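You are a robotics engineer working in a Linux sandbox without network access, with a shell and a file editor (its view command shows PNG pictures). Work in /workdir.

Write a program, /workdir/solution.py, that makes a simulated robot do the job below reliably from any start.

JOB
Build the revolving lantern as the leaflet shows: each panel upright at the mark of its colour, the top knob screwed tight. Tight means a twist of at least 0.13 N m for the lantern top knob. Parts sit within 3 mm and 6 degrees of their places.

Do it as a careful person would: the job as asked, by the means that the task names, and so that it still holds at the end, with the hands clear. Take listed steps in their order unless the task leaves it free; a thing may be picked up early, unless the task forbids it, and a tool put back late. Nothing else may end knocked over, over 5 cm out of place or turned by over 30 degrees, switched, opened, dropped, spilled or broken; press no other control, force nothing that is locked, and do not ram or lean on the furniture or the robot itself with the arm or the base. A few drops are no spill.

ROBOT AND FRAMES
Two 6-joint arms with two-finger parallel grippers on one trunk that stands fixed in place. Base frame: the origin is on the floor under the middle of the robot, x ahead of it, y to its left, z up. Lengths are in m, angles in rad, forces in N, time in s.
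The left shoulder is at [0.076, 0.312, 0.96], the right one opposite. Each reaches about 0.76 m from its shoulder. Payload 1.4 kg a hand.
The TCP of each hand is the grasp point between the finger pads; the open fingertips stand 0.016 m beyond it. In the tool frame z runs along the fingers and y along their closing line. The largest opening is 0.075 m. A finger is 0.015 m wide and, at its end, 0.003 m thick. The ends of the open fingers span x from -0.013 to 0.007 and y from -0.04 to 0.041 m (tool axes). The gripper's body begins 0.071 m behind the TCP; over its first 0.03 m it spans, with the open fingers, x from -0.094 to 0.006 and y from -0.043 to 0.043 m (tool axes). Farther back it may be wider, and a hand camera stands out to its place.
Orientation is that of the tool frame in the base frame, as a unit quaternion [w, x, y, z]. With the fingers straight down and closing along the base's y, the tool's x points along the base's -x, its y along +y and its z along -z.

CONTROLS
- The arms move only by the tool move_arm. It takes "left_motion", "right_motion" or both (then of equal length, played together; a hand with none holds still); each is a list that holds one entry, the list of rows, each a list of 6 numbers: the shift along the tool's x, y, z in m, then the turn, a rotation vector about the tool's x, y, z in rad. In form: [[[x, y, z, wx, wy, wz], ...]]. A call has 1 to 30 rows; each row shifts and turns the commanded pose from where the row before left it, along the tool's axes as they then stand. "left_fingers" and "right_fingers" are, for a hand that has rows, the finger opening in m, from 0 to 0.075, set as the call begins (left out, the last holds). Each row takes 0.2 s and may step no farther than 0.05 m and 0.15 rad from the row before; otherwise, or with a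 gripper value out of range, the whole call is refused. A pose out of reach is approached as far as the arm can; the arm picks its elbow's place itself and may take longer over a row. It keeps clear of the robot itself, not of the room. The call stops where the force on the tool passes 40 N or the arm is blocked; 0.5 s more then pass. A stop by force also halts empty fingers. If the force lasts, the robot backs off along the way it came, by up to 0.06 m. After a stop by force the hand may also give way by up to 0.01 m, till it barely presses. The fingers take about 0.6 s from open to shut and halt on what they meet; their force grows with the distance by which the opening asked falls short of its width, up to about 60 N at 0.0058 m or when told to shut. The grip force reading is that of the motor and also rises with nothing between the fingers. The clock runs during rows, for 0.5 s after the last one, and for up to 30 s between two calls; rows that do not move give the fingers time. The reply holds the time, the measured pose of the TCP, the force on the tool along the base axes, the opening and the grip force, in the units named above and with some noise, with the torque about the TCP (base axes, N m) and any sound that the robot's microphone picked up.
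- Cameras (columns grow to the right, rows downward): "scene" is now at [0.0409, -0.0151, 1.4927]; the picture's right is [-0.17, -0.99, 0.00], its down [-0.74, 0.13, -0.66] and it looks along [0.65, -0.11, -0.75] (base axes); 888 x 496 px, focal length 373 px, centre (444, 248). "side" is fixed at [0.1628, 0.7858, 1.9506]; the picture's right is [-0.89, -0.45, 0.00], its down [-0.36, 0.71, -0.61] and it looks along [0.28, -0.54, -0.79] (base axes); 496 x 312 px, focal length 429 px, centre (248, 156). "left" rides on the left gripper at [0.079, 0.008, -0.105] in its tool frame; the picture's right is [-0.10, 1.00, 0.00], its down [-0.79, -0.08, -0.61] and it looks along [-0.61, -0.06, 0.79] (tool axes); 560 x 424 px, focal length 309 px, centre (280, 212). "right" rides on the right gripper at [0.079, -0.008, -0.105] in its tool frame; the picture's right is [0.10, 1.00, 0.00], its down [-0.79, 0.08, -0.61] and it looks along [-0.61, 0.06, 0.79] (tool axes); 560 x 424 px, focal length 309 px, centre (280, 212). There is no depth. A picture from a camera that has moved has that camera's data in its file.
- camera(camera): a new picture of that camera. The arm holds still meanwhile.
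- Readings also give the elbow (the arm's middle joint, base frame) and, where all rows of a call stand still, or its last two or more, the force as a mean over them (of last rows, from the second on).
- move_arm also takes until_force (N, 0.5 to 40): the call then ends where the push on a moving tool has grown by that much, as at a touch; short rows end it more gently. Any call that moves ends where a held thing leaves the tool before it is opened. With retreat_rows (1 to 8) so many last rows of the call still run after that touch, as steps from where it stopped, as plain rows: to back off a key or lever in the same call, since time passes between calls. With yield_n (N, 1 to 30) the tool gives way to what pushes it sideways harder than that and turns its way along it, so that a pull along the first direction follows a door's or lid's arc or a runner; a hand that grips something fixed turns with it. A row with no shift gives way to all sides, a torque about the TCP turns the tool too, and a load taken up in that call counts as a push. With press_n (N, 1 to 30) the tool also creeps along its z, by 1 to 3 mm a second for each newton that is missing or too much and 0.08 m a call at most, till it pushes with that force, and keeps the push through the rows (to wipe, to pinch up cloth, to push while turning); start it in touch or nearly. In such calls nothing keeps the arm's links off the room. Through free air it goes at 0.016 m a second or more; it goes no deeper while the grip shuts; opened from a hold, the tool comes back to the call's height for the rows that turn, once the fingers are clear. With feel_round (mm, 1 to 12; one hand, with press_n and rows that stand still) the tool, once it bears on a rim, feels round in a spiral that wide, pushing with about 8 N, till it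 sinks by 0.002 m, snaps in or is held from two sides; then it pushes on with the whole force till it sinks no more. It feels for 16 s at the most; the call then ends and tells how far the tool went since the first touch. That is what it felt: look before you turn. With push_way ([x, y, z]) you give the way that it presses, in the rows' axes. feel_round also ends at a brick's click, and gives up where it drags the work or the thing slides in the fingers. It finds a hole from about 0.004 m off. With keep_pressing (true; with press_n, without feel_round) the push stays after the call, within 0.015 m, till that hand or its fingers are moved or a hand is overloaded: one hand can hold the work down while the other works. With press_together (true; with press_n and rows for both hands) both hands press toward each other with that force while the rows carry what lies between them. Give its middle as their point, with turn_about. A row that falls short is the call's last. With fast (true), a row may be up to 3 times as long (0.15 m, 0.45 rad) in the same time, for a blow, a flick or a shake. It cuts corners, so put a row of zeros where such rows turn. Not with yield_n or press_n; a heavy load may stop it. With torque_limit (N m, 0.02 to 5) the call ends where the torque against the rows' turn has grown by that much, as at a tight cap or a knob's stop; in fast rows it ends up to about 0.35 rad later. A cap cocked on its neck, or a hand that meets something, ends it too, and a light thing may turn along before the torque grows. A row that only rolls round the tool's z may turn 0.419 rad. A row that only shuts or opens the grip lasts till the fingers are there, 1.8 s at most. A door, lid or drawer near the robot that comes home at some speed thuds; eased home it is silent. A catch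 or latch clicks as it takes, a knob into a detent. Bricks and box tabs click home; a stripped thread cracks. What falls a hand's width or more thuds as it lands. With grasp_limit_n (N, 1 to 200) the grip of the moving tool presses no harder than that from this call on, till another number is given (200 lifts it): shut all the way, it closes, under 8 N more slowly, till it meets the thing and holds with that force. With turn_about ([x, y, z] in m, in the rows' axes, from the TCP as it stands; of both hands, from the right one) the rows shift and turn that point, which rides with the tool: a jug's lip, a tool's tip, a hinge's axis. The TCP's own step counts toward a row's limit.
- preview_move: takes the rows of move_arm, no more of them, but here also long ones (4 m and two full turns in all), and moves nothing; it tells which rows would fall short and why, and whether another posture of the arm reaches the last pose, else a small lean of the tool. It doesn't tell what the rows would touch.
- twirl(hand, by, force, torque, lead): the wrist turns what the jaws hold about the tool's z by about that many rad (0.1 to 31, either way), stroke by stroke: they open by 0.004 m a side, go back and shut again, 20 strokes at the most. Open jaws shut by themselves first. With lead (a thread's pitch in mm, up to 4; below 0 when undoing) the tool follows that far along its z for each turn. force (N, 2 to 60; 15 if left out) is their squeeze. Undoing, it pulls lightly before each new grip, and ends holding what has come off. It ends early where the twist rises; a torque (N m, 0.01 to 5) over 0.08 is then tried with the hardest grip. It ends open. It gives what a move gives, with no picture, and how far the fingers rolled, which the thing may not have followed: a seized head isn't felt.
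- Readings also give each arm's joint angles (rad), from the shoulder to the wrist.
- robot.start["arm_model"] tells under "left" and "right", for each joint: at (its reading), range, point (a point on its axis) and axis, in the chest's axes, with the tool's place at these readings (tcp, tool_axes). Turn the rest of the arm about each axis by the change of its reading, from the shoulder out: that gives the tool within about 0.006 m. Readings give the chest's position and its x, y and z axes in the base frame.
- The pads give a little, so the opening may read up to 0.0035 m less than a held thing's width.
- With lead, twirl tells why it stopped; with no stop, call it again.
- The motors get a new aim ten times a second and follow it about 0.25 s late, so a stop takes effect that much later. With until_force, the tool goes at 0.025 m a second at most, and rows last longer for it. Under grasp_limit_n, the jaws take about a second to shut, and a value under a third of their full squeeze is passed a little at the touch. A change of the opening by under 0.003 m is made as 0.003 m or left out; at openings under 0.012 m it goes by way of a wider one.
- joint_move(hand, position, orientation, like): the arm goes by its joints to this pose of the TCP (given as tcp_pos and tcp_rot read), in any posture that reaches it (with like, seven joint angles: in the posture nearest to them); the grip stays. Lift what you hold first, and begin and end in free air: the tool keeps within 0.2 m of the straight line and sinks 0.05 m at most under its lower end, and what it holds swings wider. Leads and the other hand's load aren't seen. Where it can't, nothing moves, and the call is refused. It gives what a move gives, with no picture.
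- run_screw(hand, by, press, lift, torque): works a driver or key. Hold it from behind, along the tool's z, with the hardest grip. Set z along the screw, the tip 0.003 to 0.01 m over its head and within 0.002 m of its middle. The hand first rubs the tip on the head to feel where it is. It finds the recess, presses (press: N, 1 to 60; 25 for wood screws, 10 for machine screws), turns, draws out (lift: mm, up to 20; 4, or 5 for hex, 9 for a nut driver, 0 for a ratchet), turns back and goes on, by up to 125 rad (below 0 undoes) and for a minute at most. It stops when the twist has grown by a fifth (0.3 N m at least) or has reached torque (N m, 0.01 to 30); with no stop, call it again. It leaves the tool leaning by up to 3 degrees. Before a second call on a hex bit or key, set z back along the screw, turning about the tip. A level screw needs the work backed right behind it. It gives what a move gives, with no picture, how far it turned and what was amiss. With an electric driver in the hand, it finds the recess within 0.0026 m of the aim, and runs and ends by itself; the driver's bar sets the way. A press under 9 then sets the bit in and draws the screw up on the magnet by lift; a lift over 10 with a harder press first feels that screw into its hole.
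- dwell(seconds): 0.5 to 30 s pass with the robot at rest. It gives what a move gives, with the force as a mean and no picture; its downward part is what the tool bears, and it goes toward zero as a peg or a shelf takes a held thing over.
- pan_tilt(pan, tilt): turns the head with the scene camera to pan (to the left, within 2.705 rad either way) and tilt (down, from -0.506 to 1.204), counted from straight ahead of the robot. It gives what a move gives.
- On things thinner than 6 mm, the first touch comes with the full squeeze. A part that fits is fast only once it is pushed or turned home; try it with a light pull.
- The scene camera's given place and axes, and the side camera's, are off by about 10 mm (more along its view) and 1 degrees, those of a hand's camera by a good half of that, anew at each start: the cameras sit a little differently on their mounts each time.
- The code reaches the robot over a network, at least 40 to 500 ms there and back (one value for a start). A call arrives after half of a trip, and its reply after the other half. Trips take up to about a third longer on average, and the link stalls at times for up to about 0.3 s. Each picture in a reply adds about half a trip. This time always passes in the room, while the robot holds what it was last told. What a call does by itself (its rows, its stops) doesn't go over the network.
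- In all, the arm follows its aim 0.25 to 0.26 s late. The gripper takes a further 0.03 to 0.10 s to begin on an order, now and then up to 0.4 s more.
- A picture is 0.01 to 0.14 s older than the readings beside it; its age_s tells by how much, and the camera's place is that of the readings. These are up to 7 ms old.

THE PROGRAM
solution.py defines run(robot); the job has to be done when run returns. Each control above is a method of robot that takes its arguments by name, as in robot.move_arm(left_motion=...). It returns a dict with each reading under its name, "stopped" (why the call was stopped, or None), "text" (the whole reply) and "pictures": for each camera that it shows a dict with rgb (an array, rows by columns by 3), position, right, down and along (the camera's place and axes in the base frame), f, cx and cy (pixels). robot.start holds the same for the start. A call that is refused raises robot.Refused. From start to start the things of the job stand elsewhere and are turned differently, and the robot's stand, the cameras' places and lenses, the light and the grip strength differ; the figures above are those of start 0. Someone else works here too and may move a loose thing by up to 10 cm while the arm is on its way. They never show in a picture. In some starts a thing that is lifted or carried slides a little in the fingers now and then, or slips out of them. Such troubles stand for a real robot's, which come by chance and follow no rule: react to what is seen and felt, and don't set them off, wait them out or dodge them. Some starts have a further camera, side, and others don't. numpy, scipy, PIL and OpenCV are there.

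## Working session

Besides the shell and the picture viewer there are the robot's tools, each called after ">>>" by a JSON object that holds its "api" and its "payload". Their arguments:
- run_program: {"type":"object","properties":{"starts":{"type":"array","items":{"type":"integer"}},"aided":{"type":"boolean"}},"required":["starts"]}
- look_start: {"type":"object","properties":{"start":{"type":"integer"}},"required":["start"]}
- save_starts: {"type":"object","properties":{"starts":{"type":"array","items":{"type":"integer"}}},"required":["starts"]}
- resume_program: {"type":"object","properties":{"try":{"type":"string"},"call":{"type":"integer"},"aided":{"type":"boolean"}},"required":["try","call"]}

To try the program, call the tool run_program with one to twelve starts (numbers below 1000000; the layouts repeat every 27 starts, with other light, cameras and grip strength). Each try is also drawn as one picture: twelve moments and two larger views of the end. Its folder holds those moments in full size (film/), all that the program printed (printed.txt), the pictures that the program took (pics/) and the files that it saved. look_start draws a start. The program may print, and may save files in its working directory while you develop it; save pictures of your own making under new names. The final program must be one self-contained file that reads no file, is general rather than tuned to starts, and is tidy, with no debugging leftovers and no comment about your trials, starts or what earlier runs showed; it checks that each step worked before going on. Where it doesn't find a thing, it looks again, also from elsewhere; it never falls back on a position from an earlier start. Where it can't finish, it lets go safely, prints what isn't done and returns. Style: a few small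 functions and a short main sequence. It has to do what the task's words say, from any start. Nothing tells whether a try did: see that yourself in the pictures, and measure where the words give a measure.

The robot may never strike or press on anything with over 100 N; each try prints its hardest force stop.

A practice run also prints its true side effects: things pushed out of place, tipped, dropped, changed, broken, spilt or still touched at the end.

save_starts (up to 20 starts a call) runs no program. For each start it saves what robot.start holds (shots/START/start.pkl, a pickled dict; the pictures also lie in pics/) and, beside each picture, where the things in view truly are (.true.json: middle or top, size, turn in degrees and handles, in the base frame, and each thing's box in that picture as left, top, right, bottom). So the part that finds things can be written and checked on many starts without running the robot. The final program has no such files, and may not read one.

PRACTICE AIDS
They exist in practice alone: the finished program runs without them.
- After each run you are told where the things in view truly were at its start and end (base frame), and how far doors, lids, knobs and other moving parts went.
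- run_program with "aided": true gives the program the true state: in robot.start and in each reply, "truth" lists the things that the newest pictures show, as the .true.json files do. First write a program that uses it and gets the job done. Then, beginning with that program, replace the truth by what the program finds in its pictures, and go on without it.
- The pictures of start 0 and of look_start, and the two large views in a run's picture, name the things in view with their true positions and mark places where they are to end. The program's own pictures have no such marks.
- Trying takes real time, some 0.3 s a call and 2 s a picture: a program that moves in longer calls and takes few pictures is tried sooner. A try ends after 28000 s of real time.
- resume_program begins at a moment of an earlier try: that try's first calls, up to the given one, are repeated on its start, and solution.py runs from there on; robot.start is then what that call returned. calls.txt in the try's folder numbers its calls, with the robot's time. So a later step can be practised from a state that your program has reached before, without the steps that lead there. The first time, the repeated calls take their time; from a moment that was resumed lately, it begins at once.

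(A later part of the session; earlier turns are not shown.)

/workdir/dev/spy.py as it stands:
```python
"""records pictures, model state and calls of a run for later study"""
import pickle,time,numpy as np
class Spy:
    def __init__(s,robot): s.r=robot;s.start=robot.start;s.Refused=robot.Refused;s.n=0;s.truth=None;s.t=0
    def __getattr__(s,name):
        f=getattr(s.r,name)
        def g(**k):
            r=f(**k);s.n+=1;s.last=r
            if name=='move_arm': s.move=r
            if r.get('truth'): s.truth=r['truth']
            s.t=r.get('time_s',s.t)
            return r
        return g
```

```bash
cd /workdir; ls; ls dev; wc -l src/*; cat dev/build.py; cat dev/tail.py
```

```text
dev
old
pics
runs
shots
solution.py
src
start0
__pycache__
_a.py
_g.py
_k.py
_k2.py
_k3.py
_k4.py
_p.py
ba.pkl
ba.py
bafinger.py
build.py
dry.py
ed.py
fake.py
go.py
harness.py
kin.py
kin0.py
kinerr.py
lib.py
mock.py
rb.py
sheet.py
spy.py
t_survey.py
tail.py
tile.py
tints.pkl
tints.py
truthworld.py
zoom.py
   117 src/p1_geometry.py
   149 src/p2_shapes.py
    71 src/p3_parts.py
   317 src/p4_vision.py
   230 src/p5_arm.py
   409 src/p6_cell.py
   397 src/p7_handling.py
   289 src/p8_job.py
   130 src/p9_main.py
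  2109 total
"""python3 dev/build.py [dev]: write solution.py from src/; with dev, a frozen copy that prints and saves what it sees"""
import glob,sys,re
dev=len(sys.argv)>1
head='''"""Build the revolving lantern.

The program finds the kit by fitting models of its parts to the pictures, and calibrates the arms by the lantern's base.
One hand then fits part after part in the leaflet's order while the other hand's camera watches, and at last the knob
is screwed down till it is seen to be home and felt to be tight.
"""
'''
parts=[''.join(l for l in open(f) if dev or not l.rstrip().endswith('# dev')).strip('\n') for f in sorted(glob.glob('/workdir/src/p*.py'))]
s=head+'\n\n\n'.join(parts)+'\n'
if dev: s+=open('/workdir/dev/tail.py').read()
compile(s,'solution.py','exec');open('/workdir/solution.py','w').write(s);print(len(s.split('\n')),'lines, longest',max(map(len,s.split('\n'))))

import os,sys,time,pickle
sys.path.insert(0,'/workdir/dev')
from spy import Spy
np.set_printoptions(precision=4,suppress=True,linewidth=170)
def show(d): return (d*np.repeat([1e3,1/DEG],3)).round(1)
NAMES={'lantern base':'base','battery tea light':'light','paper fish drum':'drum','grooved post':'post','carp panel':'red','moon panel':'yellow','lotus panel':'green','boat panel':'blue','lantern roof':'roof','lantern top knob':'knob','slotted block':'rack','post block':'stand'}
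def debug(cell,views,label):
    r=cell.robot
    for view in (views if isinstance(views,list) else [views]):
        n=len(r.shots);r.shots.append(label)
        os.makedirs('v',exist_ok=True)
        pickle.dump(dict(label=f'{n} {label} call {r.n}',jpg=cv2.imencode('.png',view.image.astype(np.uint8))[1],f=view.f,pose=view.pose,tint=view.table_tint,truth=r.truth,bodies=[(b.name,b.pose,b.parent.name if b.parent else None) for b in cell.things.values()],arms=[(a.q,a.width,a.mount) for a in cell.arms],offsets=[a.offsets for a in cell.arms],roots=[a.root for a in cell.arms]),open(f'v/{n:03d}.pkl','wb'))
        open('views.txt','a').write(f'{n} {label} call {r.n}\n')
def truth(cell,*names):
    base=[t for t in cell.robot.truth or [] if t['name']=='lantern base']
    for t in cell.robot.truth or []:
        if NAMES.get(t['name']) in names and base:
            d=(np.array(t['centre'])-base[0]['centre'])@rz(base[0]['yaw']*DEG)*1e3
            if norm(d[:2])<130: print('  TRUE',NAMES[t['name']],d[:2].round() if t is not base[0] else t['centre'],t['yaw']-base[0]['yaw']*(t is not base[0]),t.get('tilt'),(np.array(t.get('foot_top_z'))*1e3-740).round())
_run,_persist=run,persist
def persist(cell,action,*details,**k):
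    ok=_persist(cell,action,*details,**k);r=cell.robot
    if details: truth(cell,'base',details[0].name,'post'*(details[0].name=='post 4'))
    print(f'== {action.__name__} {details[0].name if details else ""} {"ok" if ok else "FAILED"}: call {r.n}, view {len(r.shots)}, {r.t:.0f} s, cpu {time.process_time():.0f}')
    return ok
def run(robot):
    r=Spy(robot);r.shots=[]
    import builtins,io
    log=open('log.txt','w',buffering=1);real=builtins.print
    def both(*a,**k):
        real(*a,**k,file=log)
        if str(a[0] if a else '').startswith(('Trying','Not done','The lantern')): real(*a,**k)
    globals()['print']=both
    if os.path.exists('/workdir/dev/ONLY_KNOB'):
        cell=Cell(r);persist(cell,raise_arms);persist(cell,survey)
        def knob_up(cell):
            look_over(cell)
            for p in list(cell.lost): recover(cell,list(leaflet())[-1]);cell.lost.clear()
            if cell.things['knob'].parent: regrasp(cell,cell.things['knob'])
            repeat(4,stand_knob,cell);return bool(lean(cell.things['knob'].pose)<0.5)
        persist(cell,knob_up);return
    _run(r)
```

```bash
cd /workdir; python3 dev/build.py dev; ls dev/ONLY_KNOB; cat src/p7_handling.py
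```

```text
2165 lines, longest 413
# ---------------------------------------------------------------- taking and putting

# How a part is held: at which points (the best first), how wide it is there, how far beyond the TCP the point lies
# (all in mm), along which lines the fingers may close, with what force, how far off level and how slanted (degrees).
Grip = namedtuple("Grip", "points width depth lines force tilts slants", defaults=[(0,), range(-50, 76, 5)])
ROUND = rz(degrees(0, 360, 15))[:, :, 1]
GRIPS = {
    "base": Grip([(0, 0, 168), (0, 0, 179)], 5.8, 6, ROUND, 200),
    "light": Grip([(0, 0, 16)], 30, 11, ROUND, 25),
    "drum": Grip([(0, 0, 63.5)], 15.8, 9, ROUND, 30),
    "post": Grip([(0, 0, z) for z in (117, 105, 127)], 18, 2, ROUND[::6], 200),
    "panel": Grip([(x, 0, 111) for x in (0, -15, 15, -30, 30)], 4.1, 3, ROUND[::12], 200, (0, -3.5, 3.5, -7, 7)),
    "roof": Grip([(0, 0, 20)], 23.8, 9, ROUND, 200),
    "knob": Grip([(0, 0, 10)], 25.2, 10, ROUND, 200),
    "tip": Grip([(0, 0, 144)], 30, 11, ROUND[::12], 10),
}
# Grips that only serve to bring a part nearer: the knob a little askew or end to end, else any way and at a stretch;
# the roof by the bars between its windows.
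ASKEW = rx(np.add.outer([0, 180], [-15, 0, 15, 80, 90, 100]).ravel() * DEG)[:, :, 1]
ANY_WAY = np.vstack([rz(degrees(0, 360, 10))[:, :, 1] @ R for R in KNOB_RESTS[1::36]])
SPARE_GRIPS = {
    "knob": [Grip([(0, 0, 15)], 29, 10, ASKEW, 25, (0, -8, 8, -16, 16), range(24, 58, 2)),
             Grip([(-2, 0, 15), (0, 0, 15), (3, 0, 12)], 29, 13, ANY_WAY, 25, (0, -8, 8, -16, 16), range(45, 60))],
    "roof": [Grip([R @ (x, 0, 9) for x in (-27, 27)], 24, 13, rz(degrees(-20, 21, 10))[:, :, 1] @ R.T, 200)
             for R in rz(degrees(0, 360, 90))],
}
Plan = namedtuple("Plan", "arm part grip grasp goal lift drop")


def righted(part):
    """The pose that a part is taken in: if it leans in a slot or hole, where it would wedge, it is set upright."""
    R = (upright(part.pose) if part.parent else part.pose)[:3, :3]
    return frame(R, part.middle - R @ part.shape.middle)


def point_off_pad(T):
    """How far (mm) the knob's point is from the middle of a pad's end, at those poses in the hand where it bears on it."""
    return np.where(np.abs(T[..., 1, 2]) > 0.82, norm(apply(T, 0.033 * UP)[..., ::2] / MM - (0.5, 9)), 0)


def grasps(part, grip):
    """Poses of the tool, in the part's frame, with the fingers at various slants, and their ranks.

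    A part is only ever tilted toward the middle of its block; tilted outward, it would lift the block with it.
    """
    T, tilts = righted(part), np.array(grip.tilts)
    lines = grip.lines @ T[:3, :3].T
    R = rz(heading(lines[np.abs(lines[:, 2]) < 0.2]) - np.pi / 2) @ rx(tilts * DEG)[:, None]
    R = R[:, :, None] @ ry(np.pi - np.array(grip.slants) * DEG)
    points = apply(T, np.array(grip.points) * MM)
    poses = frame(R, points[:, None, None, None] - R[..., 2] * grip.depth * MM)
    point, tilt = np.indices(poses.shape[:4])[:2]
    keep = poses[..., 2, 1] * (poses[..., :2, 1] @ ((part.parent or part).middle - part.middle)[:2]) < 1e-6
    off = point_off_pad(inverse(poses) @ T) * (part.name == "knob")
    keep &= off < 4.3
    return inverse(T) @ poses[keep], (point + np.abs(tilts[tilt]) + off)[keep]


def between_pads(part, T):
    """A part's poses in the hand once the fingers have shut: a panel lies flat to the pads, midway between them."""
    if kind(part) != "panel":
        return T
    T = frame(turn(np.cross(T[..., :3, 1] * np.sign(T[..., 1, 1:2]), [0, 1, 0]))) @ T
    return shifted(T, -T[..., :3, 3] * [0, 1, 0])


def stations(T, rise):
    """The tool's poses at a place, on the way back along the fingers and on the way straight up."""
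    return np.stack([T, T @ frame(p=BACK[:3, 3] / 2), T @ BACK, shifted(T, rise / 2 * UP), shifted(T, rise * UP)], -3)


def slant(T):
    """How far the fingers are from pointing straight down."""
    return np.pi - lean(T)


def options(cell, part, grip, goals, lift, drop):
    """The ways of moving a part that are in reach, the easiest first: cost, arm, grasp, goal, the tool's pose there."""
    holders, found = [arm for arm in cell.arms if arm.held is part], []
    held, rank = (inverse(part.local)[None], np.zeros(1)) if holders else grasps(part, grip)
    least = -0.1 if holders else 0.01
    for tried in cell.failed_grasps:
        miss = gap(tried, righted(part) @ held)
        rank = rank + 15 * np.exp(-(norm(miss[:, :3]) / 0.05) ** 2 - (norm(miss[:, 3:]) / 0.25) ** 2)
    for arm in holders or [arm for arm in cell.arms if not arm.held]:
        leeway = np.ones(1) if holders else arm.leeway(stations(righted(part) @ held, lift)).min(-1)
        near = np.flatnonzero(leeway > least)
        if len(near) and len(goals):
            put = goals[:, None] @ inverse(between_pads(part, inverse(held[near])))
            leeway = np.minimum(leeway[near], arm.leeway(stations(put, drop)).min(-1))
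            cost = 0.15 / (np.clip(leeway, 0, 0.5) + 0.1) + 0.3 * slant(put) + 0.06 * rank[near]
            found += [(cost[i, j], arm, held[near[j]], goals[i], put[i, j]) for i, j in np.argwhere(leeway > least)]
    return sorted(found, key=first)


def plan_move(cell, part, goals, lift, drop, grip=None):
    """A way to take the part and put it at one of the goals that is in reach and clear of things, or None."""
    grip = grip or GRIPS[kind(part)]
    if kind(part) == "post" and not part.parent:
        grip = grip._replace(depth=14)
    width, known = grip.width * MM, {}
    carried = [body for arm in cell.arms for body in arm.hand.family()]
    others = cKDTree(skin([body for body in cell.apart_from(part) if body not in carried]))
    own = cKDTree(skin(part.family()))

    def room(arm, T, rise, opening, obstacles, slack):
        key = arm, opening, obstacles, (T.round(3) + 0.0).tobytes()
        if key not in known:
            arm.spread_fingers(opening)
            q = joints(arm.root, stations(T, rise))
            known[key] = arm.clearance(q[:1], obstacles, 0.01, slack, False)[0]
            if known[key] >= 0.006:
                known[key] = arm.clearance(q[:5 if rise else 3], obstacles, 0.01, slack, False).min()
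            arm.spread_fingers(arm.width)
        return known[key]

    def can_take(arm, T, margin):
        return (room(arm, T, 0, width + 0.022, others, 0.004) >= margin
                and room(arm, T, 0, width + 0.022, own, 0.008) >= margin)

    reachable = options(cell, part, grip, goals, lift, drop)
    for margin in (0.01, 0.006, 0.002)[:2 + (part in carried)]:
        for _, arm, grasp, goal, put in reachable:
            if ((arm.held or can_take(arm, righted(part) @ grasp, margin))
                    and room(arm, put, drop, width + 0.008, others, 0.005) >= margin):
                return Plan(arm, part, grip, grasp, goal, lift, drop)
    return None


def reach_for(cell, plan):
    """Look at the part from close by and, if it is where the plan has it, put the open fingers round it."""
    arm, part = plan.arm, plan.part
    cell.make_room(arm)
    planned, thing = righted(part) @ plan.grasp, part.parent or part
    cell.failed_grasps.append(planned)
    cell.travel(arm, planned @ BACK, fingers=plan.grip.width * MM + 0.022, rest=1)
    view = cell.view(arm)
    seen, found = cell.refit(view, thing), righted(part) @ plan.grasp
    change = gap(planned, found)
    print(" reach", part.name, arm.name, "tilt", round(slant(planned) / DEG), "change", show(change), round(cell.share, 2))  # dev
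    debug(cell, view, f"reach {part.name}")  # dev
    if not seen or norm(change[:3]) > 0.018 or norm(change[3:]) > 12 * DEG:
        find_again(cell, thing)
        raise Trouble(f"the {part.name} is not where it was")
    arm.line(found @ frame(p=BACK[:3, 3] / 2))
    arm.settle(found, 1.5 * MM, found[:3, 2])


def came_along(cell, arm, block):
    """Whether a block is seen to have come up with the part that was to be drawn out of it."""
    view, before, level, tries = cell.view(arm), block.pose, block.middle[2], []
    for height, spread in (0, (6, 6, 0.3, 0.1, 0.1, 3)), (0.012, (8, 8, 5, 5, 5, 3)), (0.024, (8, 8, 5, 5, 5, 3)):
        block.pose = shifted(before, height * UP)
        match = fit([view], [on_table(block, spread)], cell.world(), WIDE[1:])
        tries.append((match.share(*block.family()), block.middle[2] - level))
    block.pose = before
    print("  along", np.round(tries, 3).tolist(), round(match.count(*block.family())))  # dev
    debug(cell, view, "along")  # dev
    return any(share > max(tries[0][0] + 0.15, 0.5) and risen > 6 * MM for share, risen in tries[1:])


def pick(cell, plan):
    """Take the part and lift it."""
    arm, part, grip, block = plan.arm, plan.part, plan.grip, plan.part.parent
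    reach_for(cell, plan)
    arm.set_fingers(0, grip.force)
    print("  grip", arm.width)  # dev
    if not max(0.4 * grip.width, grip.width - 8) < arm.width / MM < 1.2 * grip.width + 1.5:
        let_go(arm, 0.022)
        raise Lost(part, "was not between the fingers")
    part.pose, start = righted(part), arm.pose
    arm.take(part)
    part.local = between_pads(part, shifted(inverse(plan.grasp), (part.local @ plan.grasp)[:3, 3] * [1, 0, 1]))
    arm.rise(plan.lift + 0.002)
    if block and block.name != "base" and came_along(cell, arm, block):
        arm.line(shifted(start, -0.003 * UP), 0.005)
        let_go(arm, 0.022, block)
        raise Lost(part, "is wedged in its block")
    cell.failed_grasps.clear()


def let_go(arm, extra=0.008, parent=None):
    """Open the fingers and draw the hand back along them."""
    arm.give(parent)
    arm.set_fingers(arm.width + extra + 0.002)
    arm.line(arm.pose @ BACK)


def set_down(cell, plan):
    """Carry the held part to its goal on the table, and see how it has come to rest."""
    arm, at = plan.arm, plan.goal @ inverse(plan.part.local)
    cell.travel(arm, shifted(at, plan.drop * UP))
    arm.settle(shifted(at, 0.005 * UP), 2 * MM)
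    arm.line(shifted(at, -0.003 * UP), 0.004)
    let_go(arm, 0.012)
    find_again(cell, plan.part)


# ---------------------------------------------------------------- fitting a part to the lantern

LEANS = turn(np.array([(a, b, 0) for a in (0, -1, 1) for b in (0, -1, 1)]) * 3.5 * DEG)


def put_at(things, poses):
    for thing, pose in zip(things, poses):
        thing.pose = pose


def posts_of(base):
    return [part for part in base.children if kind(part) == "post"]


def leaning(base):
    return [post for post in posts_of(base) if lean(post.local) > 2.2 * DEG]


def see_posts(cell, views):
    """Fit the lantern's posts to the views: each stands upright, or leans as far as its hole lets it."""
    for post in posts_of(cell.things["base"]):
        before, tries = post.local, []
        for n, R in enumerate(LEANS):
            post.local = frame(R, before[:3, 3])
            spread = 1.5 if n else 0.4
            match = fit(views, [Play([post], post.pose, (0.01, 0.01, 0.01, spread, spread, 1))], cell.world(), (8, 4, 2))
            tries.append((match.share(post) - (0.09 if n else 0), post.local))
            if n == 0 and (match.share(post) > 0.85 or match.count(post) < 40):
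                break
        post.local = frame(max(tries, key=first)[1][:3, :3], before[:3, 3])
        if post not in leaning(post.parent):
            post.local = frame(p=before[:3, 3])


class Fitting:
    """One hand leads a part down onto its seat in the lantern while the other hand's camera watches."""

    def __init__(self, cell, plan):
        self.cell, self.arm, self.part, self.base = cell, plan.arm, plan.part, cell.things["base"]
        self.watcher = cell.other_arm(plan.arm)
        self.seat, self.top, self.watching = inverse(self.base.pose) @ plan.goal, plan.drop, None

    def tool(self, height, aside=(0, 0)):
        """The tool's pose that holds the part so high over its seat."""
        return self.base.pose @ self.seat @ frame(p=(*aside, height)) @ inverse(self.part.local)

    def miss(self):
        return gap(self.base.pose @ self.seat, self.part.pose)

    def floor(self):
        """How high over its seat the part is when the fingertips come down on the base."""
        tips = apply(inverse(self.part.pose), skin(self.arm.fingers))[:, 2].min()
        return max(0.022 - self.seat[2, 3] - tips, 0)

    def watch(self, height):
        """Bring the watcher to where it sees the part's foot at this height, across the other camera's line of sight."""
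        cell, watcher, at = self.cell, self.watcher, self.tool(height)
        foot, corners = at @ self.part.local, self.part.shape.corners
        swept = padded(np.vstack([self.arm.skin_at(T) for T in stations(self.tool(0), self.top)]), 0.025)
        poses = cell.vantages(watcher, foot[:3, 3], 0.22, 0.4, 0.03, swept)
        if len(poses) < 8:
            cell.make_room(watcher)
            poses = cell.vantages(watcher, foot[:3, 3], 0.22, 0.5, 0.028, swept)
        if not len(poses):
            raise Trouble("there is no place to watch from")
        eyes = (poses @ watcher.mount)[:, :3, 3] - foot[:3, 3]
        hand = [Body("hand", body.shape, at @ body.local) for body in self.arm.fingers + self.arm.knuckles]
        apart = heading(eyes) - heading((at @ self.arm.mount)[:3, 3] - foot[:3, 3])
        cost = (3 if kind(self.part) == "panel" else 1.2) * np.cos(apart) ** 2 + 0.8 * unit(eyes)[:, 2] ** 2
        cost += 4 * norm(eyes) + 0.15 * norm(joints(watcher.root, poses) - watcher.q)
        cost -= 2 * unhidden(eyes + foot[:3, 3], apply(foot, corners[corners[:, 2] < 3 * MM]), cell.apart_from(self.part) + hand)
        cell.travel(watcher, poses[cost.argmin()], 0.025, fingers=0.075, rest=1)
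        view, before = cell.view(watcher), self.base.middle
        debug(cell, view, "watch")  # dev
        if not cell.refit(view, self.base) or norm(self.base.middle - before) > 0.025:
            find_again(cell, self.base)
            raise Trouble("the lantern is not where it was")
        self.watching = view.pose

    def fit_views(self, views):
        """Fit the lantern and the part to both views, from several guesses, and keep what fits best."""
        things, tries = [self.base, self.part, views[1]], []
        pivot, spread = (self.arm.pose, (3, 1, 3, 2, 3, 2)) if self.arm.held else (self.part.pose, (2, 2, 4, 2, 2, 2))
        if self.arm.held and kind(self.part) == "panel":
            self.part.local, spread = between_pads(self.part, self.part.local), (3, 0.15, 3, 0.15, 3, 0.15)
        before = [thing.pose for thing in things]
        for reaches, swing in (NEAR, 0), (NEAR[2:], 0), (WIDE, 0), (NEAR, 6), (NEAR, -6):
            put_at(things, before)
            self.part.pose = pivot @ frame(ry(swing * DEG)) @ inverse(pivot) @ self.part.pose
            plays = [Play([self.base, views[1]], frame(p=self.base.middle), (6, 6, 3, 0.5, 0.5, 1)),
                     on_table(self.base, (2, 2, 0.5, 0.2, 0.2, 1.5)), Play([self.part], pivot, spread)]
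            match = fit(views, plays, self.cell.world(), reaches)
            score = match.share(self.part) + match.share(*self.base.family()) - 0.03 * (len(tries) > 1)
            tries.append((score, match, [thing.pose for thing in things]))
            score, match, poses = max(tries, key=first)
            if len(tries) > 1 and match.share(self.part) > 0.82 and match.share(*self.base.family()) > 0.65:
                break
        put_at(things, poses)
        return match

    def sight(self):
        """See with both cameras where the lantern stands and how the part lies; tell how much of the part is seen."""
        views = [self.cell.view(self.arm), self.cell.view(self.watcher)]
        views[1].pose = self.watching
        before = self.part.local, self.base.pose  # dev
        match = self.fit_views(views)
        self.watching = views[1].pose
        see_posts(self.cell, views)
        print("  sight", round(match.share(*self.base.family()), 2), round(match.share(self.part), 2), "slid", show(gap(inverse(before[0]), inverse(self.part.local))), "base", show(gap(before[1], self.base.pose))[:3], "miss", show(self.miss()), [float(round(lean(b.local) / DEG, 1)) for b in leaning(self.base)])  # dev
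        debug(self.cell, views, f"sight {self.part.name}")  # dev
        if match.share(*self.base.family()) < 0.4:
            raise Trouble("the lantern is not where it was")
        if self.arm.held and leaning(self.base):
            raise Trouble("a post leans")
        return match.share(self.part)

    def align(self, height):
        for _ in range(4):
            self.arm.settle(self.tool(height), 1.5 * MM, tries=2)
            if self.sight() < 0.3:
                raise Trouble(f"the {self.part.name} is not to be seen in the fingers")
            if norm(self.miss()[:2]) < 2 * MM and norm(self.miss()[3:]) < 1.2 * DEG:
                return

    def poke(self, height, aside):
        """Feel down past the rim at this height, and stop as soon as the part is pushed aside. True if it got past."""
        self.arm.settle(self.tool(height + 4 * MM, aside), 0.8 * MM, tries=5)
        start, through = self.miss(), max(height - 4.5 * MM, self.floor() + 2.6 * MM)
        for depth in (1, 3.5, 6, 8.5, 12):
            self.arm.line(self.tool(height - depth * MM, aside), 0.003)
            miss = self.miss()
            on_rim = depth > 8 and miss[2] > height - 1.8 * MM
            if miss[2] < through or on_rim or norm(miss[:2] - start[:2]) > 2.5 * MM:
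                break
        print("  poke", round(height * 1e3), show(start)[:3], depth, show(miss))  # dev
        return miss[2] < through

    def enter(self, height):
        """Get the part past the rim at this height; where it lands on the rim, lift it and try a little aside."""
        for n in range(8):
            if n % 2 == 0:
                self.align(height + 7 * MM)
            if self.poke(height, 0.35 * MM * np.sqrt(n) * rz(2.4 * n)[:2, 0]):
                return
        raise Trouble(f"the {self.part.name} does not go in")

    def wiggle(self, height):
        """Press toward this height while circling, which frees a part that has wedged."""
        self.arm.follow([self.tool(height, 2 * MM * R[:2, 0]) for R in rz(degrees(0, 361, 60))] + [self.tool(height)], 0.005)

    def lower(self, height):
        """Lead the part down in short steps, as long as it follows."""
        step = 0.008
        while self.miss()[2] > height + 3 * MM:
            top = self.miss()[2]
            aim = max(top - step, height - 3 * MM)
            self.arm.line(self.tool(aim), 0.005)
            step = min(1.5 * step, 0.013)
            if self.miss()[2] > max((top + aim) / 2, height + 3 * MM):
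                self.wiggle(self.miss()[2] - 0.008)
                print("  wiggled", round(aim * 1e3), show(self.miss()))  # dev
                step = 0.008
                if self.miss()[2] > top - 2.5 * MM:
                    return

    def lead_in(self, rims):
        """Bring the held part over the lantern and down past its rims onto its seat; failing that, back up."""
        self.watch(rims[0])
        self.cell.travel(self.arm, self.tool(self.top), 0.012)
        try:
            self.sight()
            if self.top > rims[0] + 0.03:
                self.align(self.top - 0.012)
            for rim in rims:
                self.enter(rim)
            if rims[-1] > 0.05:
                self.lower(rims[-1] - 0.025)
                self.sight()
            self.lower(self.floor())
            if self.miss()[2] > self.floor() + 4 * MM:
                self.sight()
                self.lower(self.floor())
            print("  down", show(self.miss()))  # dev
            if self.miss()[2] > self.floor() + 6 * MM:
                raise Trouble(f"the {self.part.name} sticks")
        except Trouble:
            self.arm.rise(max(self.top - self.miss()[2], 0))
            raise

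    def release(self):
        """Let go of the part, and check that it sits on its seat."""
        self.arm.line(self.tool(self.miss()[2] - 0.005), 0.005)
        let_go(self.arm, parent=self.base)
        self.part.local = self.seat @ frame(p=max(self.miss()[2], 0) * UP)
        seen, miss, tilt = self.sight(), self.miss(), (5.5 if kind(self.part) == "post" else 4) * DEG
        if seen < 0.35 or norm(miss[:2]) > 3 * MM or miss[2] > 3.5 * MM or norm(miss[3:5]) > tilt:
            raise Lost(self.part, "does not sit right")
        if kind(self.part) != "post" or self.part not in leaning(self.base):
            self.part.local = self.seatls: cannot access 'dev/ONLY_KNOB': No such file or directory
```

```bash
cd /workdir; cat src/p8_job.py src/p9_main.py
```

```text
# ---------------------------------------------------------------- making things ready for a step

# A step of the leaflet: the part, its seats on the base (all alike), how far it is lifted from where it rests,
# how high over its seat it is clear of the lantern, and at which heights it meets a rim on its way down.
Step = namedtuple("Step", "name seats lift clear rims")
SPIN, QUARTERS = rz(degrees(0, 360, 15)), rz(degrees(0, 360, 90))
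KNOB_LOOSE, KNOB_HOME = 0.174, 0.168
BEST_SPOT, BEST_HEADING = np.array([0.36, -0.02]), -5 * DEG


def clear_of_all(cell, thing, margin):
    """A test of whether the thing, at some pose, is clear of all else."""
    carried = [body for arm in cell.arms for body in arm.hand.family()]
    others = cKDTree(skin([body for body in cell.apart_from(thing) if body not in carried]))
    points = thinned(apply(inverse(thing.pose), skin(thing.family())), 0.008)
    return lambda T: np.isinf(others.query(apply(T, points), distance_upper_bound=margin)[0]).all()


def free_poses(cell, thing, poses, margin):
    """Those of the poses at which the thing is on the table and clear of all else."""
    inset = np.clip(np.ptp(thing.shape.corners[:, :2], axis=0).max() / 2, 0.035, 0.075)
    poses = (T for T in poses if apply(T, thing.shape.middle)[0] > cell.table_edge + inset)
    return filter(clear_of_all(cell, thing, margin), poses)


def way_between(A, B, lift):
    """Poses on the straight way from A to B, so much higher."""
    d = gap(A, B)
    return shifted(A @ nudge(np.linspace(0, 1, int(norm(d[:3]) / 0.01 + norm(d[3:]) / 0.15) + 2)[:, None] * d), lift * UP)


def carry_lantern(cell, plan):
    """Take the lantern by its rod, move it straight to the goal and see where it has got to."""
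    arm, at = plan.arm, plan.goal @ plan.grasp
    try:
        pick(cell, plan)
        arm.line(shifted(at, plan.lift * UP), 0.01)
        arm.settle(shifted(at, plan.lift * UP), 4 * MM, tries=2)
    finally:
        if arm.held:
            arm.rise(at[2, 3] - 0.002 - arm.pose[2, 3])
            let_go(arm, 0.02)
        plan.part.pose = resting(plan.part.shape, upright(plan.part.pose)[:3, :3], plan.part.middle)
    find_again(cell, plan.part)


def awkwardness(cell, T):
    """How ill a pose of the lantern suits the arms, the turn that it takes to get there included."""
    reach = np.min([norm(T[..., :2, 3] - arm.root[:2]) for arm in cell.arms], axis=0)
    askew = np.abs(wrap(heading(T[..., :3, 0]) - BEST_HEADING, np.pi / 2))
    turned = np.abs(gap(cell.things["base"].pose, T)[..., 5])
    return 0.5 * norm(T[..., :2, 3] - BEST_SPOT) + 0.25 * askew + 0.03 * turned + 3 * np.maximum(reach - 0.385, 0)


def hardship(cell, T):
    """How near their limits the arms would have to fit the posts and panels to come, were the lantern at this pose."""
    total = 0
    for n, step in enumerate(step for step in leaflet() if not sits(cell, step)):
        part = cell.things[step.name]
        if kind(part) in ("post", "panel"):
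            ways = options(cell, part, GRIPS[kind(part)], T @ step.seats, step.lift, step.clear + 0.02)
            total += (0.3 if n else 1) * (0.2 * np.clip(ways[0][0] - 1.05, 0, 1) if ways else 0.5)
    return total


def allows(cell, step, T):
    """Whether the lantern at this pose would let the step be done; small parts can always be brought nearer."""
    base = cell.things["base"]
    if kind(cell.things[step.name]) not in ("post", "panel") or sits(cell, step):
        return True
    before, base.pose = base.pose, T
    plan, base.pose = plan_step(cell, step), before
    return bool(plan)


def better_places(cell, step):
    """Free poses for the lantern that are much better than its present one for this step and the next, best first."""
    base = cell.things["base"]
    now, gain = heading(base.pose[:3, 0]), 0.1 if posts_of(base) else 0.05
    bar = awkwardness(cell, base.pose) + hardship(cell, base.pose) - gain if allows(cell, step, base.pose) else np.inf
    turns = np.array([0, -8, 8, -90, 90, 180]) * DEG - wrap(now - BEST_HEADING, np.pi / 2)
    spots = np.mgrid[max(cell.table_edge + 0.076, 0.3):0.5:0.014, -0.21:0.22:0.015, TABLE:1].reshape(3, -1).T
    poses = frame(rz(now + turns)[:, None], spots).reshape(-1, 4, 4)
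    cost = awkwardness(cell, poses)
    free = list(itertools.islice(free_poses(cell, base, poses[np.argsort(cost)[:(cost < bar).sum()]], 0.012), 240))
    ranked = sorted(((awkwardness(cell, T) + hardship(cell, T), T) for T in free[:30] + free[30::3]), key=first)
    return (T for cost, T in ranked[:50] if cost < bar and allows(cell, step, T))


def place_lantern(cell, step):
    """Move the lantern by its rod to a better place, if there is one. True if it is moved."""
    base = cell.things["base"]
    clear = clear_of_all(cell, base, 0.006)
    for pose in better_places(cell, step):
        for lift in (0.01, 0.045):
            way = way_between(base.pose, pose, lift)[1:]
            plan = all(map(clear, way)) and plan_move(cell, base, pose[None], lift, lift)
            if plan:
                print("shift", show(gap(base.pose, pose)), lift)  # dev
                carry_lantern(cell, plan)
                return True
    return False


def straighten_posts(cell):
    """Pinch the top of each leaning post toward where it should be, which lets it fall upright again."""
    base = cell.things["base"]
    for post in leaning(base):
        R = max(QUARTERS, key=lambda R: R[:, 1] @ post.local[:3, 2])
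        across = R[:, 0] * (R[:, 0] @ post.local[:3, 2]) * 0.144
        tip = Body("tip", post.shape, frame(R, post.local[:3, 3] + across), base)
        base.children.remove(tip)
        plan = plan_move(cell, tip, tip.pose[None], 0, 0)
        if not plan:
            raise Trouble("a leaning post is out of reach")
        reach_for(cell, plan)
        plan.arm.set_fingers(0.016, plan.grip.force)
        let_go(plan.arm, 0.02)
        post.local = frame(p=post.local[:3, 3])


def rests(cell, part, arm):
    """Free spots for the part on the table, near the arm or at least much nearer, and out of the lantern's way."""
    base, spots = cell.things["base"], np.mgrid[0.3:0.66:0.03, -0.5:0.51:0.04].reshape(2, -1).T
    spots = spots[(norm(spots - base.middle[:2]) > 0.18) & (norm(spots - BEST_SPOT) > (0 if posts_of(base) else 0.18))]
    reach = norm(spots - arm.root[:2])
    far = 0.46 if part.name == "knob" else max(norm((part.middle - arm.root)[:2]) - 0.13, 0.46)
    room = cKDTree(skin(cell.apart_from(part))[:, :2]).query(spots)[0]
    order = np.argsort(0.1 * norm(spots - BEST_SPOT) - np.minimum(room, 0.12) + np.maximum(reach - 0.46, 0))
    poses = [resting(part.shape, np.eye(3), spots[i]) for i in order if 0.26 < reach[i] < far]
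    return [T[:2, 3] for T in itertools.islice(free_poses(cell, part, poses, 0.025), 14)]


def lying(part, arm, spots, most):
    """Poses of the part lying on the spots, with its top toward the arm or up to so many degrees off that."""
    return [resting(part.shape, rz(heading(spot - arm.root[:2]) + a) @ ry(-np.pi / 2), spot)
            for spot in spots for a in degrees(-most, most + 1, 15)]


def roomy(cell, part, arm, spots):
    """Those of the spots where the part, once it lay there, could be taken at the slant that standing it up needs."""
    grip = GRIPS[kind(part)]._replace(slants=(40,))
    return [spot for spot, T in zip(spots, lying(part, arm, spots, 0))
            if plan_move(cell, Body(part.name, part.shape, T), T[None], 0.02, 0.02, grip)]


def better_poses(cell, part):
    """Sets of poses on the table for a part, the most wanted first, each with a grip that may get it there."""
    grips, base = [None, *SPARE_GRIPS.get(part.name, [])], cell.things["base"].middle[:2]
    centre = base if norm(base - BEST_SPOT) < 0.12 else BEST_SPOT
    areas = [(arm, rests(cell, part, arm)) for arm in sorted(cell.arms, key=lambda arm: norm(arm.root[:2] - centre))]
    standing = {"post": [], "knob": grips[:1]}.get(kind(part), grips)
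    for grip, tilt, (arm, spots) in itertools.product(standing, (0, -20 * DEG), areas):
        turns = SPIN[::2] @ ry(tilt)
        yield [resting(part.shape, rz(heading(spot - arm.root[:2])) @ R, spot) for spot in spots for R in turns], grip
    if kind(part) in ("knob", "post"):
        best = [(arm, roomy(cell, part, arm, spots)) for arm, spots in areas]
        for some in grips[:2], grips[2:]:
            for choice, most, grip in itertools.product((best, areas), (15, 45, 165), some):
                yield from ((lying(part, arm, spots, most), grip) for arm, spots in choice)


def regrasp(cell, part):
    """Put a part down where it is easier to take: standing if it can be stood up, else with its top toward an arm."""
    for poses, grip in better_poses(cell, part):
        goals = [T for T in free_poses(cell, part, poses, 0.012) if norm(gap(part.pose, T) * [10, 10, 10, 1, 1, 0]) > 0.5]
        plan = plan_move(cell, part, np.array(goals), 0.02, 0.025, grip)
        if plan:
            print("regrasp", part.name, plan.arm.name, round(slant(part.pose @ plan.grasp) / DEG), round(slant(plan.goal @ plan.grasp) / DEG), "lean", round(lean(plan.goal) / DEG), plan.goal[:2, 3].round(2), bool(grip))  # dev
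            if not plan.arm.held:
                pick(cell, plan)
            set_down(cell, plan)
            return True
    return False


def put_away(cell, part):
    """Put a held part back in its block, or else down on a free spot."""
    block, home = cell.homes[part]
    plan = block and plan_move(cell, part, block.pose @ home @ frame(QUARTERS[::2]), 0, 0.03)
    if plan:
        set_down(cell, plan)
    elif not regrasp(cell, part):
        raise Trouble(f"there is no place to put the {part.name}")


def stand_knob(cell):
    """Stand the knob up while the lantern is low and not yet in the way, since it has to be taken from straight above."""
    knob = cell.things["knob"]
    return lean(knob.pose) > 30 * DEG and regrasp(cell, knob)


def shows_in(cell, part, holder, local, spread):
    """Whether a close look shows the part about at this place in a holder; if so, it is noted to be there."""
    part.attach(holder)
    for view in itertools.islice(close_views(cell, part, 0.6), 2):
        part.local = local
        cell.refit(view, holder)
        match = fit([view], [Play([part], part.pose, spread)], cell.world(), NEAR)
        print(" shows in", part.name, holder.name, round(match.share(part), 2), round(match.count(part)), show(gap(local, part.local)))  # dev
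        debug(cell, view, f"shows in {part.name}")  # dev
        if match.share(part) > 0.55 and match.count(part) > 12:
            return True
    return False


def recover(cell, step):
    """Find a lost part: in the lantern, in the block that it came from, or somewhere on the table."""
    part, base = cell.things[step.name], cell.things["base"]
    last, (holder, home) = part.pose, cell.homes[part]
    seat = min(step.seats, key=lambda T: norm(gap(base.pose @ T, last)[3:]))
    if norm((base.pose @ seat - last)[:2, 3]) < 0.03 and shows_in(cell, part, base, seat, (1, 1, 8, 2, 2, 2)):
        return
    if holder and shows_in(cell, part, holder, home, (1, 1, 4, 2, 2, 2)):
        return
    part.attach(None)
    part.pose = resting(part.shape, last[:3, :3], apply(last, part.shape.middle))
    find_again(cell, part)


def repeat(times, action, *details):
    """Do an action again and again, till it tells that there was nothing to do."""
    for _ in range(times):
        if not action(*details):
            return


def make_ready(cell, step):
    """Look the table over, and put things where this step and the next ones need them."""
    for other in leaflet():
        if cell.things[other.name] in cell.lost:
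            recover(cell, other)
            cell.lost.discard(cell.things[other.name])
    look_over(cell)
    for arm in cell.arms:
        if arm.held and arm.held.name != step.name:
            put_away(cell, arm.held)
        elif arm.held and step.name == "knob":
            regrasp(cell, arm.held)
    straighten_posts(cell)
    if not any(arm.held for arm in cell.arms):
        repeat(4, stand_knob, cell)
        repeat(2, place_lantern, cell, step)


# ---------------------------------------------------------------- the job

def leaflet():
    """The steps in their order."""
    yield Step("light", frame(SPIN, (0, -0.026, 0.018)), 0.02, 0.005, [0.004])
    yield Step("drum", frame(SPIN, (0, 0, 0.062)), 0.02, 0.118, [0.064])
    for k, R in enumerate(QUARTERS):
        yield Step(f"post {k + 1}", frame(QUARTERS, R @ (0.056, 0.056, 0.010)), 0.02, 0.012, [0.011])
    for colour in ("green", "yellow", "blue", "red"):
        seats = frame(QUARTERS[MARKS[colour]]) @ frame(QUARTERS[1::2], (0.056, 0, 0.0235))
        yield Step(colour, seats, 0.026, 0.135, [0.1345, 0.1195])
    yield Step("roof", frame(QUARTERS, (0, 0, 0.144)), 0.02, 0.036, [0.035, 0.014])
    yield Step("knob", frame(SPIN, (0, 0, KNOB_LOOSE)), 0.02, 0.008, [0.0055])


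def sits(cell, step):
    """Whether the step's part is known to sit on its seat."""
    part = cell.things[step.name]
    miss = gap(min(step.seats, key=lambda T: norm(gap(T, part.local)[3:])), part.local)
    return part.parent is cell.things["base"] and max(norm(miss[:2]), miss[2]) < 3 * MM and norm(miss[3:5]) < 4 * DEG


def plan_step(cell, step):
    part, base = cell.things[step.name], cell.things["base"]
    lift = step.clear + 0.01 if part.parent is base else step.lift
    return plan_move(cell, part, base.pose @ step.seats, lift, step.clear + 0.02)


def try_step(cell, step):
    """One try at a step of the leaflet. True if the part then sits on its seat."""
    make_ready(cell, step)
    if sits(cell, step):
        return True
    part, plan = cell.things[step.name], plan_step(cell, step)
    if not plan:
        if kind(part) == "panel" or not regrasp(cell, part):
            raise Trouble(f"the {part.name} is out of reach")
        return False
    if not plan.arm.held:
        pick(cell, plan)
    fitting = Fitting(cell, plan)
    fitting.lead_in(step.rims)
    fitting.release()
    return True
# ---------------------------------------------------------------- screwing the knob tight

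# Twists as they are read (N m), the wrist's own friction included: one that is well over the 0.13 that is asked,
# one that will do where the fingers slip or the lantern turns along, and one that shows that the knob has begun to bear.
TIGHT, ENOUGH, BEARING = 0.38, 0.27, 0.19


def arc_round(cell, arm):
    """The longest run of upright poses of the tool round the knob that is in reach, clockwise."""
    poses = frame(rz(degrees(0, 360, 7.5)) @ ry(np.pi), apply(cell.things["base"].pose, 0.189 * UP))
    poses = poses[arm.leeway(poses) > 0.07]
    if len(poses) < 3:
        raise Trouble("the knob is out of reach from above")
    poses = poses[np.argsort(joints(arm.root, poses)[:, 5])]
    return max(np.split(poses, np.flatnonzero(norm(gap(poses[:-1], poses[1:])) > 9 * DEG) + 1), key=len)[:31]


def knob_gap(cell, arm):
    """See from the hand where the lantern stands, and tell how far the knob still has to go down."""
    base, knob, view = cell.things["base"], cell.things["knob"], cell.view(arm)
    if not cell.refit(view, base, (6, 6, 1.5, 0.5, 0.5, 15)):
        raise Trouble("the lantern is not where it was")
    fit([view], [Play([knob], knob.pose, (0.2, 0.2, 4, 0.2, 0.2, 0.01))], cell.world(), (8, 4, 2, 2))
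    print("  knob", round(cell.share, 2), round(knob.local[2, 3] * 1e3, 1), base.pose[:2, 3], round(heading(base.pose[:3, 0]) / DEG, 1))  # dev
    debug(cell, view, "knob gap")  # dev
    truth(cell, "base", "knob")  # dev
    knob.local = frame(p=np.clip(knob.local[2, 3], KNOB_HOME, KNOB_LOOSE) * UP)
    return knob.local[2, 3] - KNOB_HOME


def grip_knob(cell, arm, force):
    """Turn the open hand back, and shut it on the knob. Tell the arc ahead."""
    arc = arc_round(cell, arm)
    arm.follow(arc[norm(gap(arm.pose, arc)).argmin()::-1], 0.035)
    knob_gap(cell, arm)
    arc = arc_round(cell, arm)
    arm.settle(arc[0], 1.5 * MM, tries=2)
    arm.set_fingers(0, force)
    if not 0.019 < arm.width < 0.029:
        raise Lost(cell.things["knob"], "is not on the rod")
    return arc


def stroke(cell, arm):
    """Turn the knob as far as the wrist goes, pressing lightly. True if the twist grew before that."""
    arc = grip_knob(cell, arm, 30)
    try:
        arm.follow(shifted(arc[1:], -0.008 * UP), 0.035, torque_limit=0.15)
    except Stopped:
        return True
    finally:
        print("  stroke", len(arc), arm.twist, show(gap(cell.things["base"].pose, arm.pose))[:3])  # dev
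        arm.set_fingers(0.047)
    return False


def last_twist(cell, arm):
    """Press the lantern down by its knob and twist on in small steps. Tell the mean of the highest readings."""
    arc, twists = grip_knob(cell, arm, 200), []
    for angle in np.arange(0.03, min(0.61, 7.5 * DEG * (len(arc) - 1)), 0.03):
        arm.line(shifted(arc[0] @ frame(rz(angle)), -0.014 * UP), 0.004, rest=2)
        twists = sorted([*twists, arm.twist])[-4:]
        print("  twist", round(angle, 3), arm.twist, round(gap(arm.reading, arm.aim)[5], 3))  # dev
        if sum(twists) / 4 > TIGHT:
            break
    arm.line(arc[0] @ frame(rz(angle)), 0.007, fingers=0.047, rest=2)
    return sum(twists) / 4


def twist_home(cell, arm):
    """Twist the knob on for as long as it bears. True once it is seen to be home and felt to be tight."""
    last = 0
    for _ in range(5):
        before, last = last, last_twist(cell, arm)
        if knob_gap(cell, arm) < 1.8 * MM and (last > TIGHT or min(before, last) > ENOUGH):
            return True
        if last < BEARING:
            break
    return False


def tighten(cell, step):
    """Screw the knob down, stroke by stroke, till it is seen to be home and felt to be tight."""
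    if not try_step(cell, step):
        return False
    arm, knob = cell.nearest_arm(cell.things["base"]), cell.things["knob"]
    reach_for(cell, Plan(arm, knob, GRIPS["knob"], inverse(knob.pose) @ arc_round(cell, arm)[0], None, 0, 0))
    try:
        for _ in range(450 // len(arc_round(cell, arm))):
            stiff = stroke(cell, arm)
            if knob_gap(cell, arm) < (1.8 if stiff else 0.3) * MM and twist_home(cell, arm):
                return True
        raise Trouble("the knob does not get tight")
    finally:
        arm.set_fingers(0.047)
        arm.line(arm.pose @ BACK)


# ---------------------------------------------------------------- the main sequence

def persist(cell, action, *details, tries=8):
    """Repeat an action till it tells that it is done, as long as there are tries left."""
    for _ in range(tries):
        try:
            if action(cell, *details) is not False:
                return True
        except (Trouble, cell.robot.Refused) as trouble:
            print(f"Trying again: {trouble}.")
            if isinstance(trouble, Lost):
                cell.lost.add(trouble.part)
    return False


def stand_clear(cell):
    """Put away what a hand still holds, and park the arms."""
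    for arm in cell.arms:
        if arm.held:
            put_away(cell, arm.held)
    cell.make_room()


def run(robot):
    cell, steps = Cell(robot), list(leaflet())
    tasks = {"finding the kit": (survey,), **{f"fitting {step.name}": (try_step, step) for step in steps},
             "tightening the knob": (tighten, steps[-1])}
    persist(cell, raise_arms)
    undone = list(itertools.dropwhile(lambda name: persist(cell, *tasks[name]), tasks))
    if not persist(cell, stand_clear, tries=4):
        undone.append("getting the hands clear")
    print(f"Not done: {', '.join(undone)}." if undone else "The lantern is built and its knob is tight.")
```

```bash
cd /workdir; ls runs | tail -8; d=$(ls -d runs/036* | head -1); ls $d; head -c 2500 $d/calls.txt; echo; ls $d/pics | head; ls $d/pics | wc -l; cat $d/pics/$(ls $d/pics | grep json | sed -n 5p); cat dev/spy.py; df -h /workdir | tail -1
```

```text
035_start102
035_start103
035_start59
035_start70
036_start129
036_start38
036_start86
036_start97
calls.txt
film
film.png
log.txt
pics
printed.txt
solution.py
v
views.txt
1 3.2 s move_arm
2 6.4 s move_arm
3 7.5 s pan_tilt
4 7.6 s camera
5 20.9 s move_arm
6 20.9 s camera
7 25.4 s move_arm
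8 25.5 s camera
9 33.1 s move_arm
10 35.1 s move_arm
11 35.2 s camera
12 39.5 s move_arm
13 39.6 s camera
14 47.6 s move_arm
15 47.7 s camera
16 53.1 s move_arm
17 53.2 s camera
18 64.6 s move_arm
19 64.6 s camera
20 71.9 s move_arm
21 72.7 s move_arm
22 72.7 s camera
23 79.7 s move_arm
24 79.8 s camera
25 86.8 s move_arm
26 86.9 s camera
27 93.7 s move_arm
28 93.8 s camera
29 99.4 s move_arm
30 104.0 s move_arm
31 104.1 s camera
32 109.6 s move_arm
33 109.7 s camera
34 114.0 s move_arm
35 114.1 s camera
36 121.0 s move_arm
37 121.1 s camera
38 124.3 s move_arm
39 124.4 s camera
40 129.5 s move_arm
41 129.8 s camera
42 130.4 s camera
43 139.3 s move_arm
44 139.4 s camera
45 144.3 s move_arm
46 148.2 s move_arm
47 148.4 s camera
48 153.3 s move_arm
49 160.1 s move_arm
50 160.2 s camera
51 166.7 s move_arm
52 172.0 s move_arm
53 172.1 s camera
54 176.5 s move_arm
55 176.5 s camera
56 180.3 s move_arm
57 180.4 s camera
58 188.1 s move_arm
59 188.1 s camera
60 194.5 s move_arm
61 194.6 s camera
62 196.3 s camera
63 214.5 s move_arm
64 214.6 s camera
65 215.8 s move_arm
66 218.0 s move_arm
67 219.6 s move_arm
68 221.4 s move_arm
69 223.6 s move_arm
70 224.8 s move_arm
71 226.0 s move_arm
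72 229.0 s move_arm
73 230.8 s move_arm
74 232.6 s move_arm
75 234.4 s move_arm
76 235.3 s move_arm
77 236.3 s move_arm
78 237.7 s move_arm
79 239.7 s move_arm
80 239.8 s camera
81 246.3 s move_arm
82 246.4 s camera
83 253.4 s move_arm
84 253.5 s camera
85 254.7 s move_arm
86 256.7 s move_arm
87 258.3 s move_arm
88 260.1 s move_arm
89 261.1 s move_arm
90 262.3 s move_arm
91 263.1 s move_arm
92 266.5 s move_arm
93 268.3 s move_arm
94 269.3 s move_arm
95 270.1 s move_arm
96 271.5 s move_arm
97 273.4 s move_arm
98 273.5 s camera

000_left.json
000_left.png
000_right.json
000_right.png
000_scene.json
000_scene.png
000_side.json
000_side.png
005_scene.json
005_scene.png
74
{"position": [0.0317, -0.0001, 1.48], "right": [-0.0017, -1.0, 0.0], "down": [-0.8419, 0.0014, -0.5397], "along": [0.5397, -0.0009, -0.8419], "f": 295.9, "cx": 444.0, "cy": 248.0, "age_s": 0.101}"""records pictures, model state and calls of a run for later study"""
import pickle,time,numpy as np
class Spy:
    def __init__(s,robot): s.r=robot;s.start=robot.start;s.Refused=robot.Refused;s.n=0;s.truth=None;s.t=0
    def __getattr__(s,name):
        f=getattr(s.r,name)
        def g(**k):
            r=f(**k);s.n+=1;s.last=r
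            if name=='move_arm': s.move=r
            if r.get('truth'): s.truth=r['truth']
            s.t=r.get('time_s',s.t)
            return r
        return g
/dev/vda        252G  5.7G   76G   7% /
```

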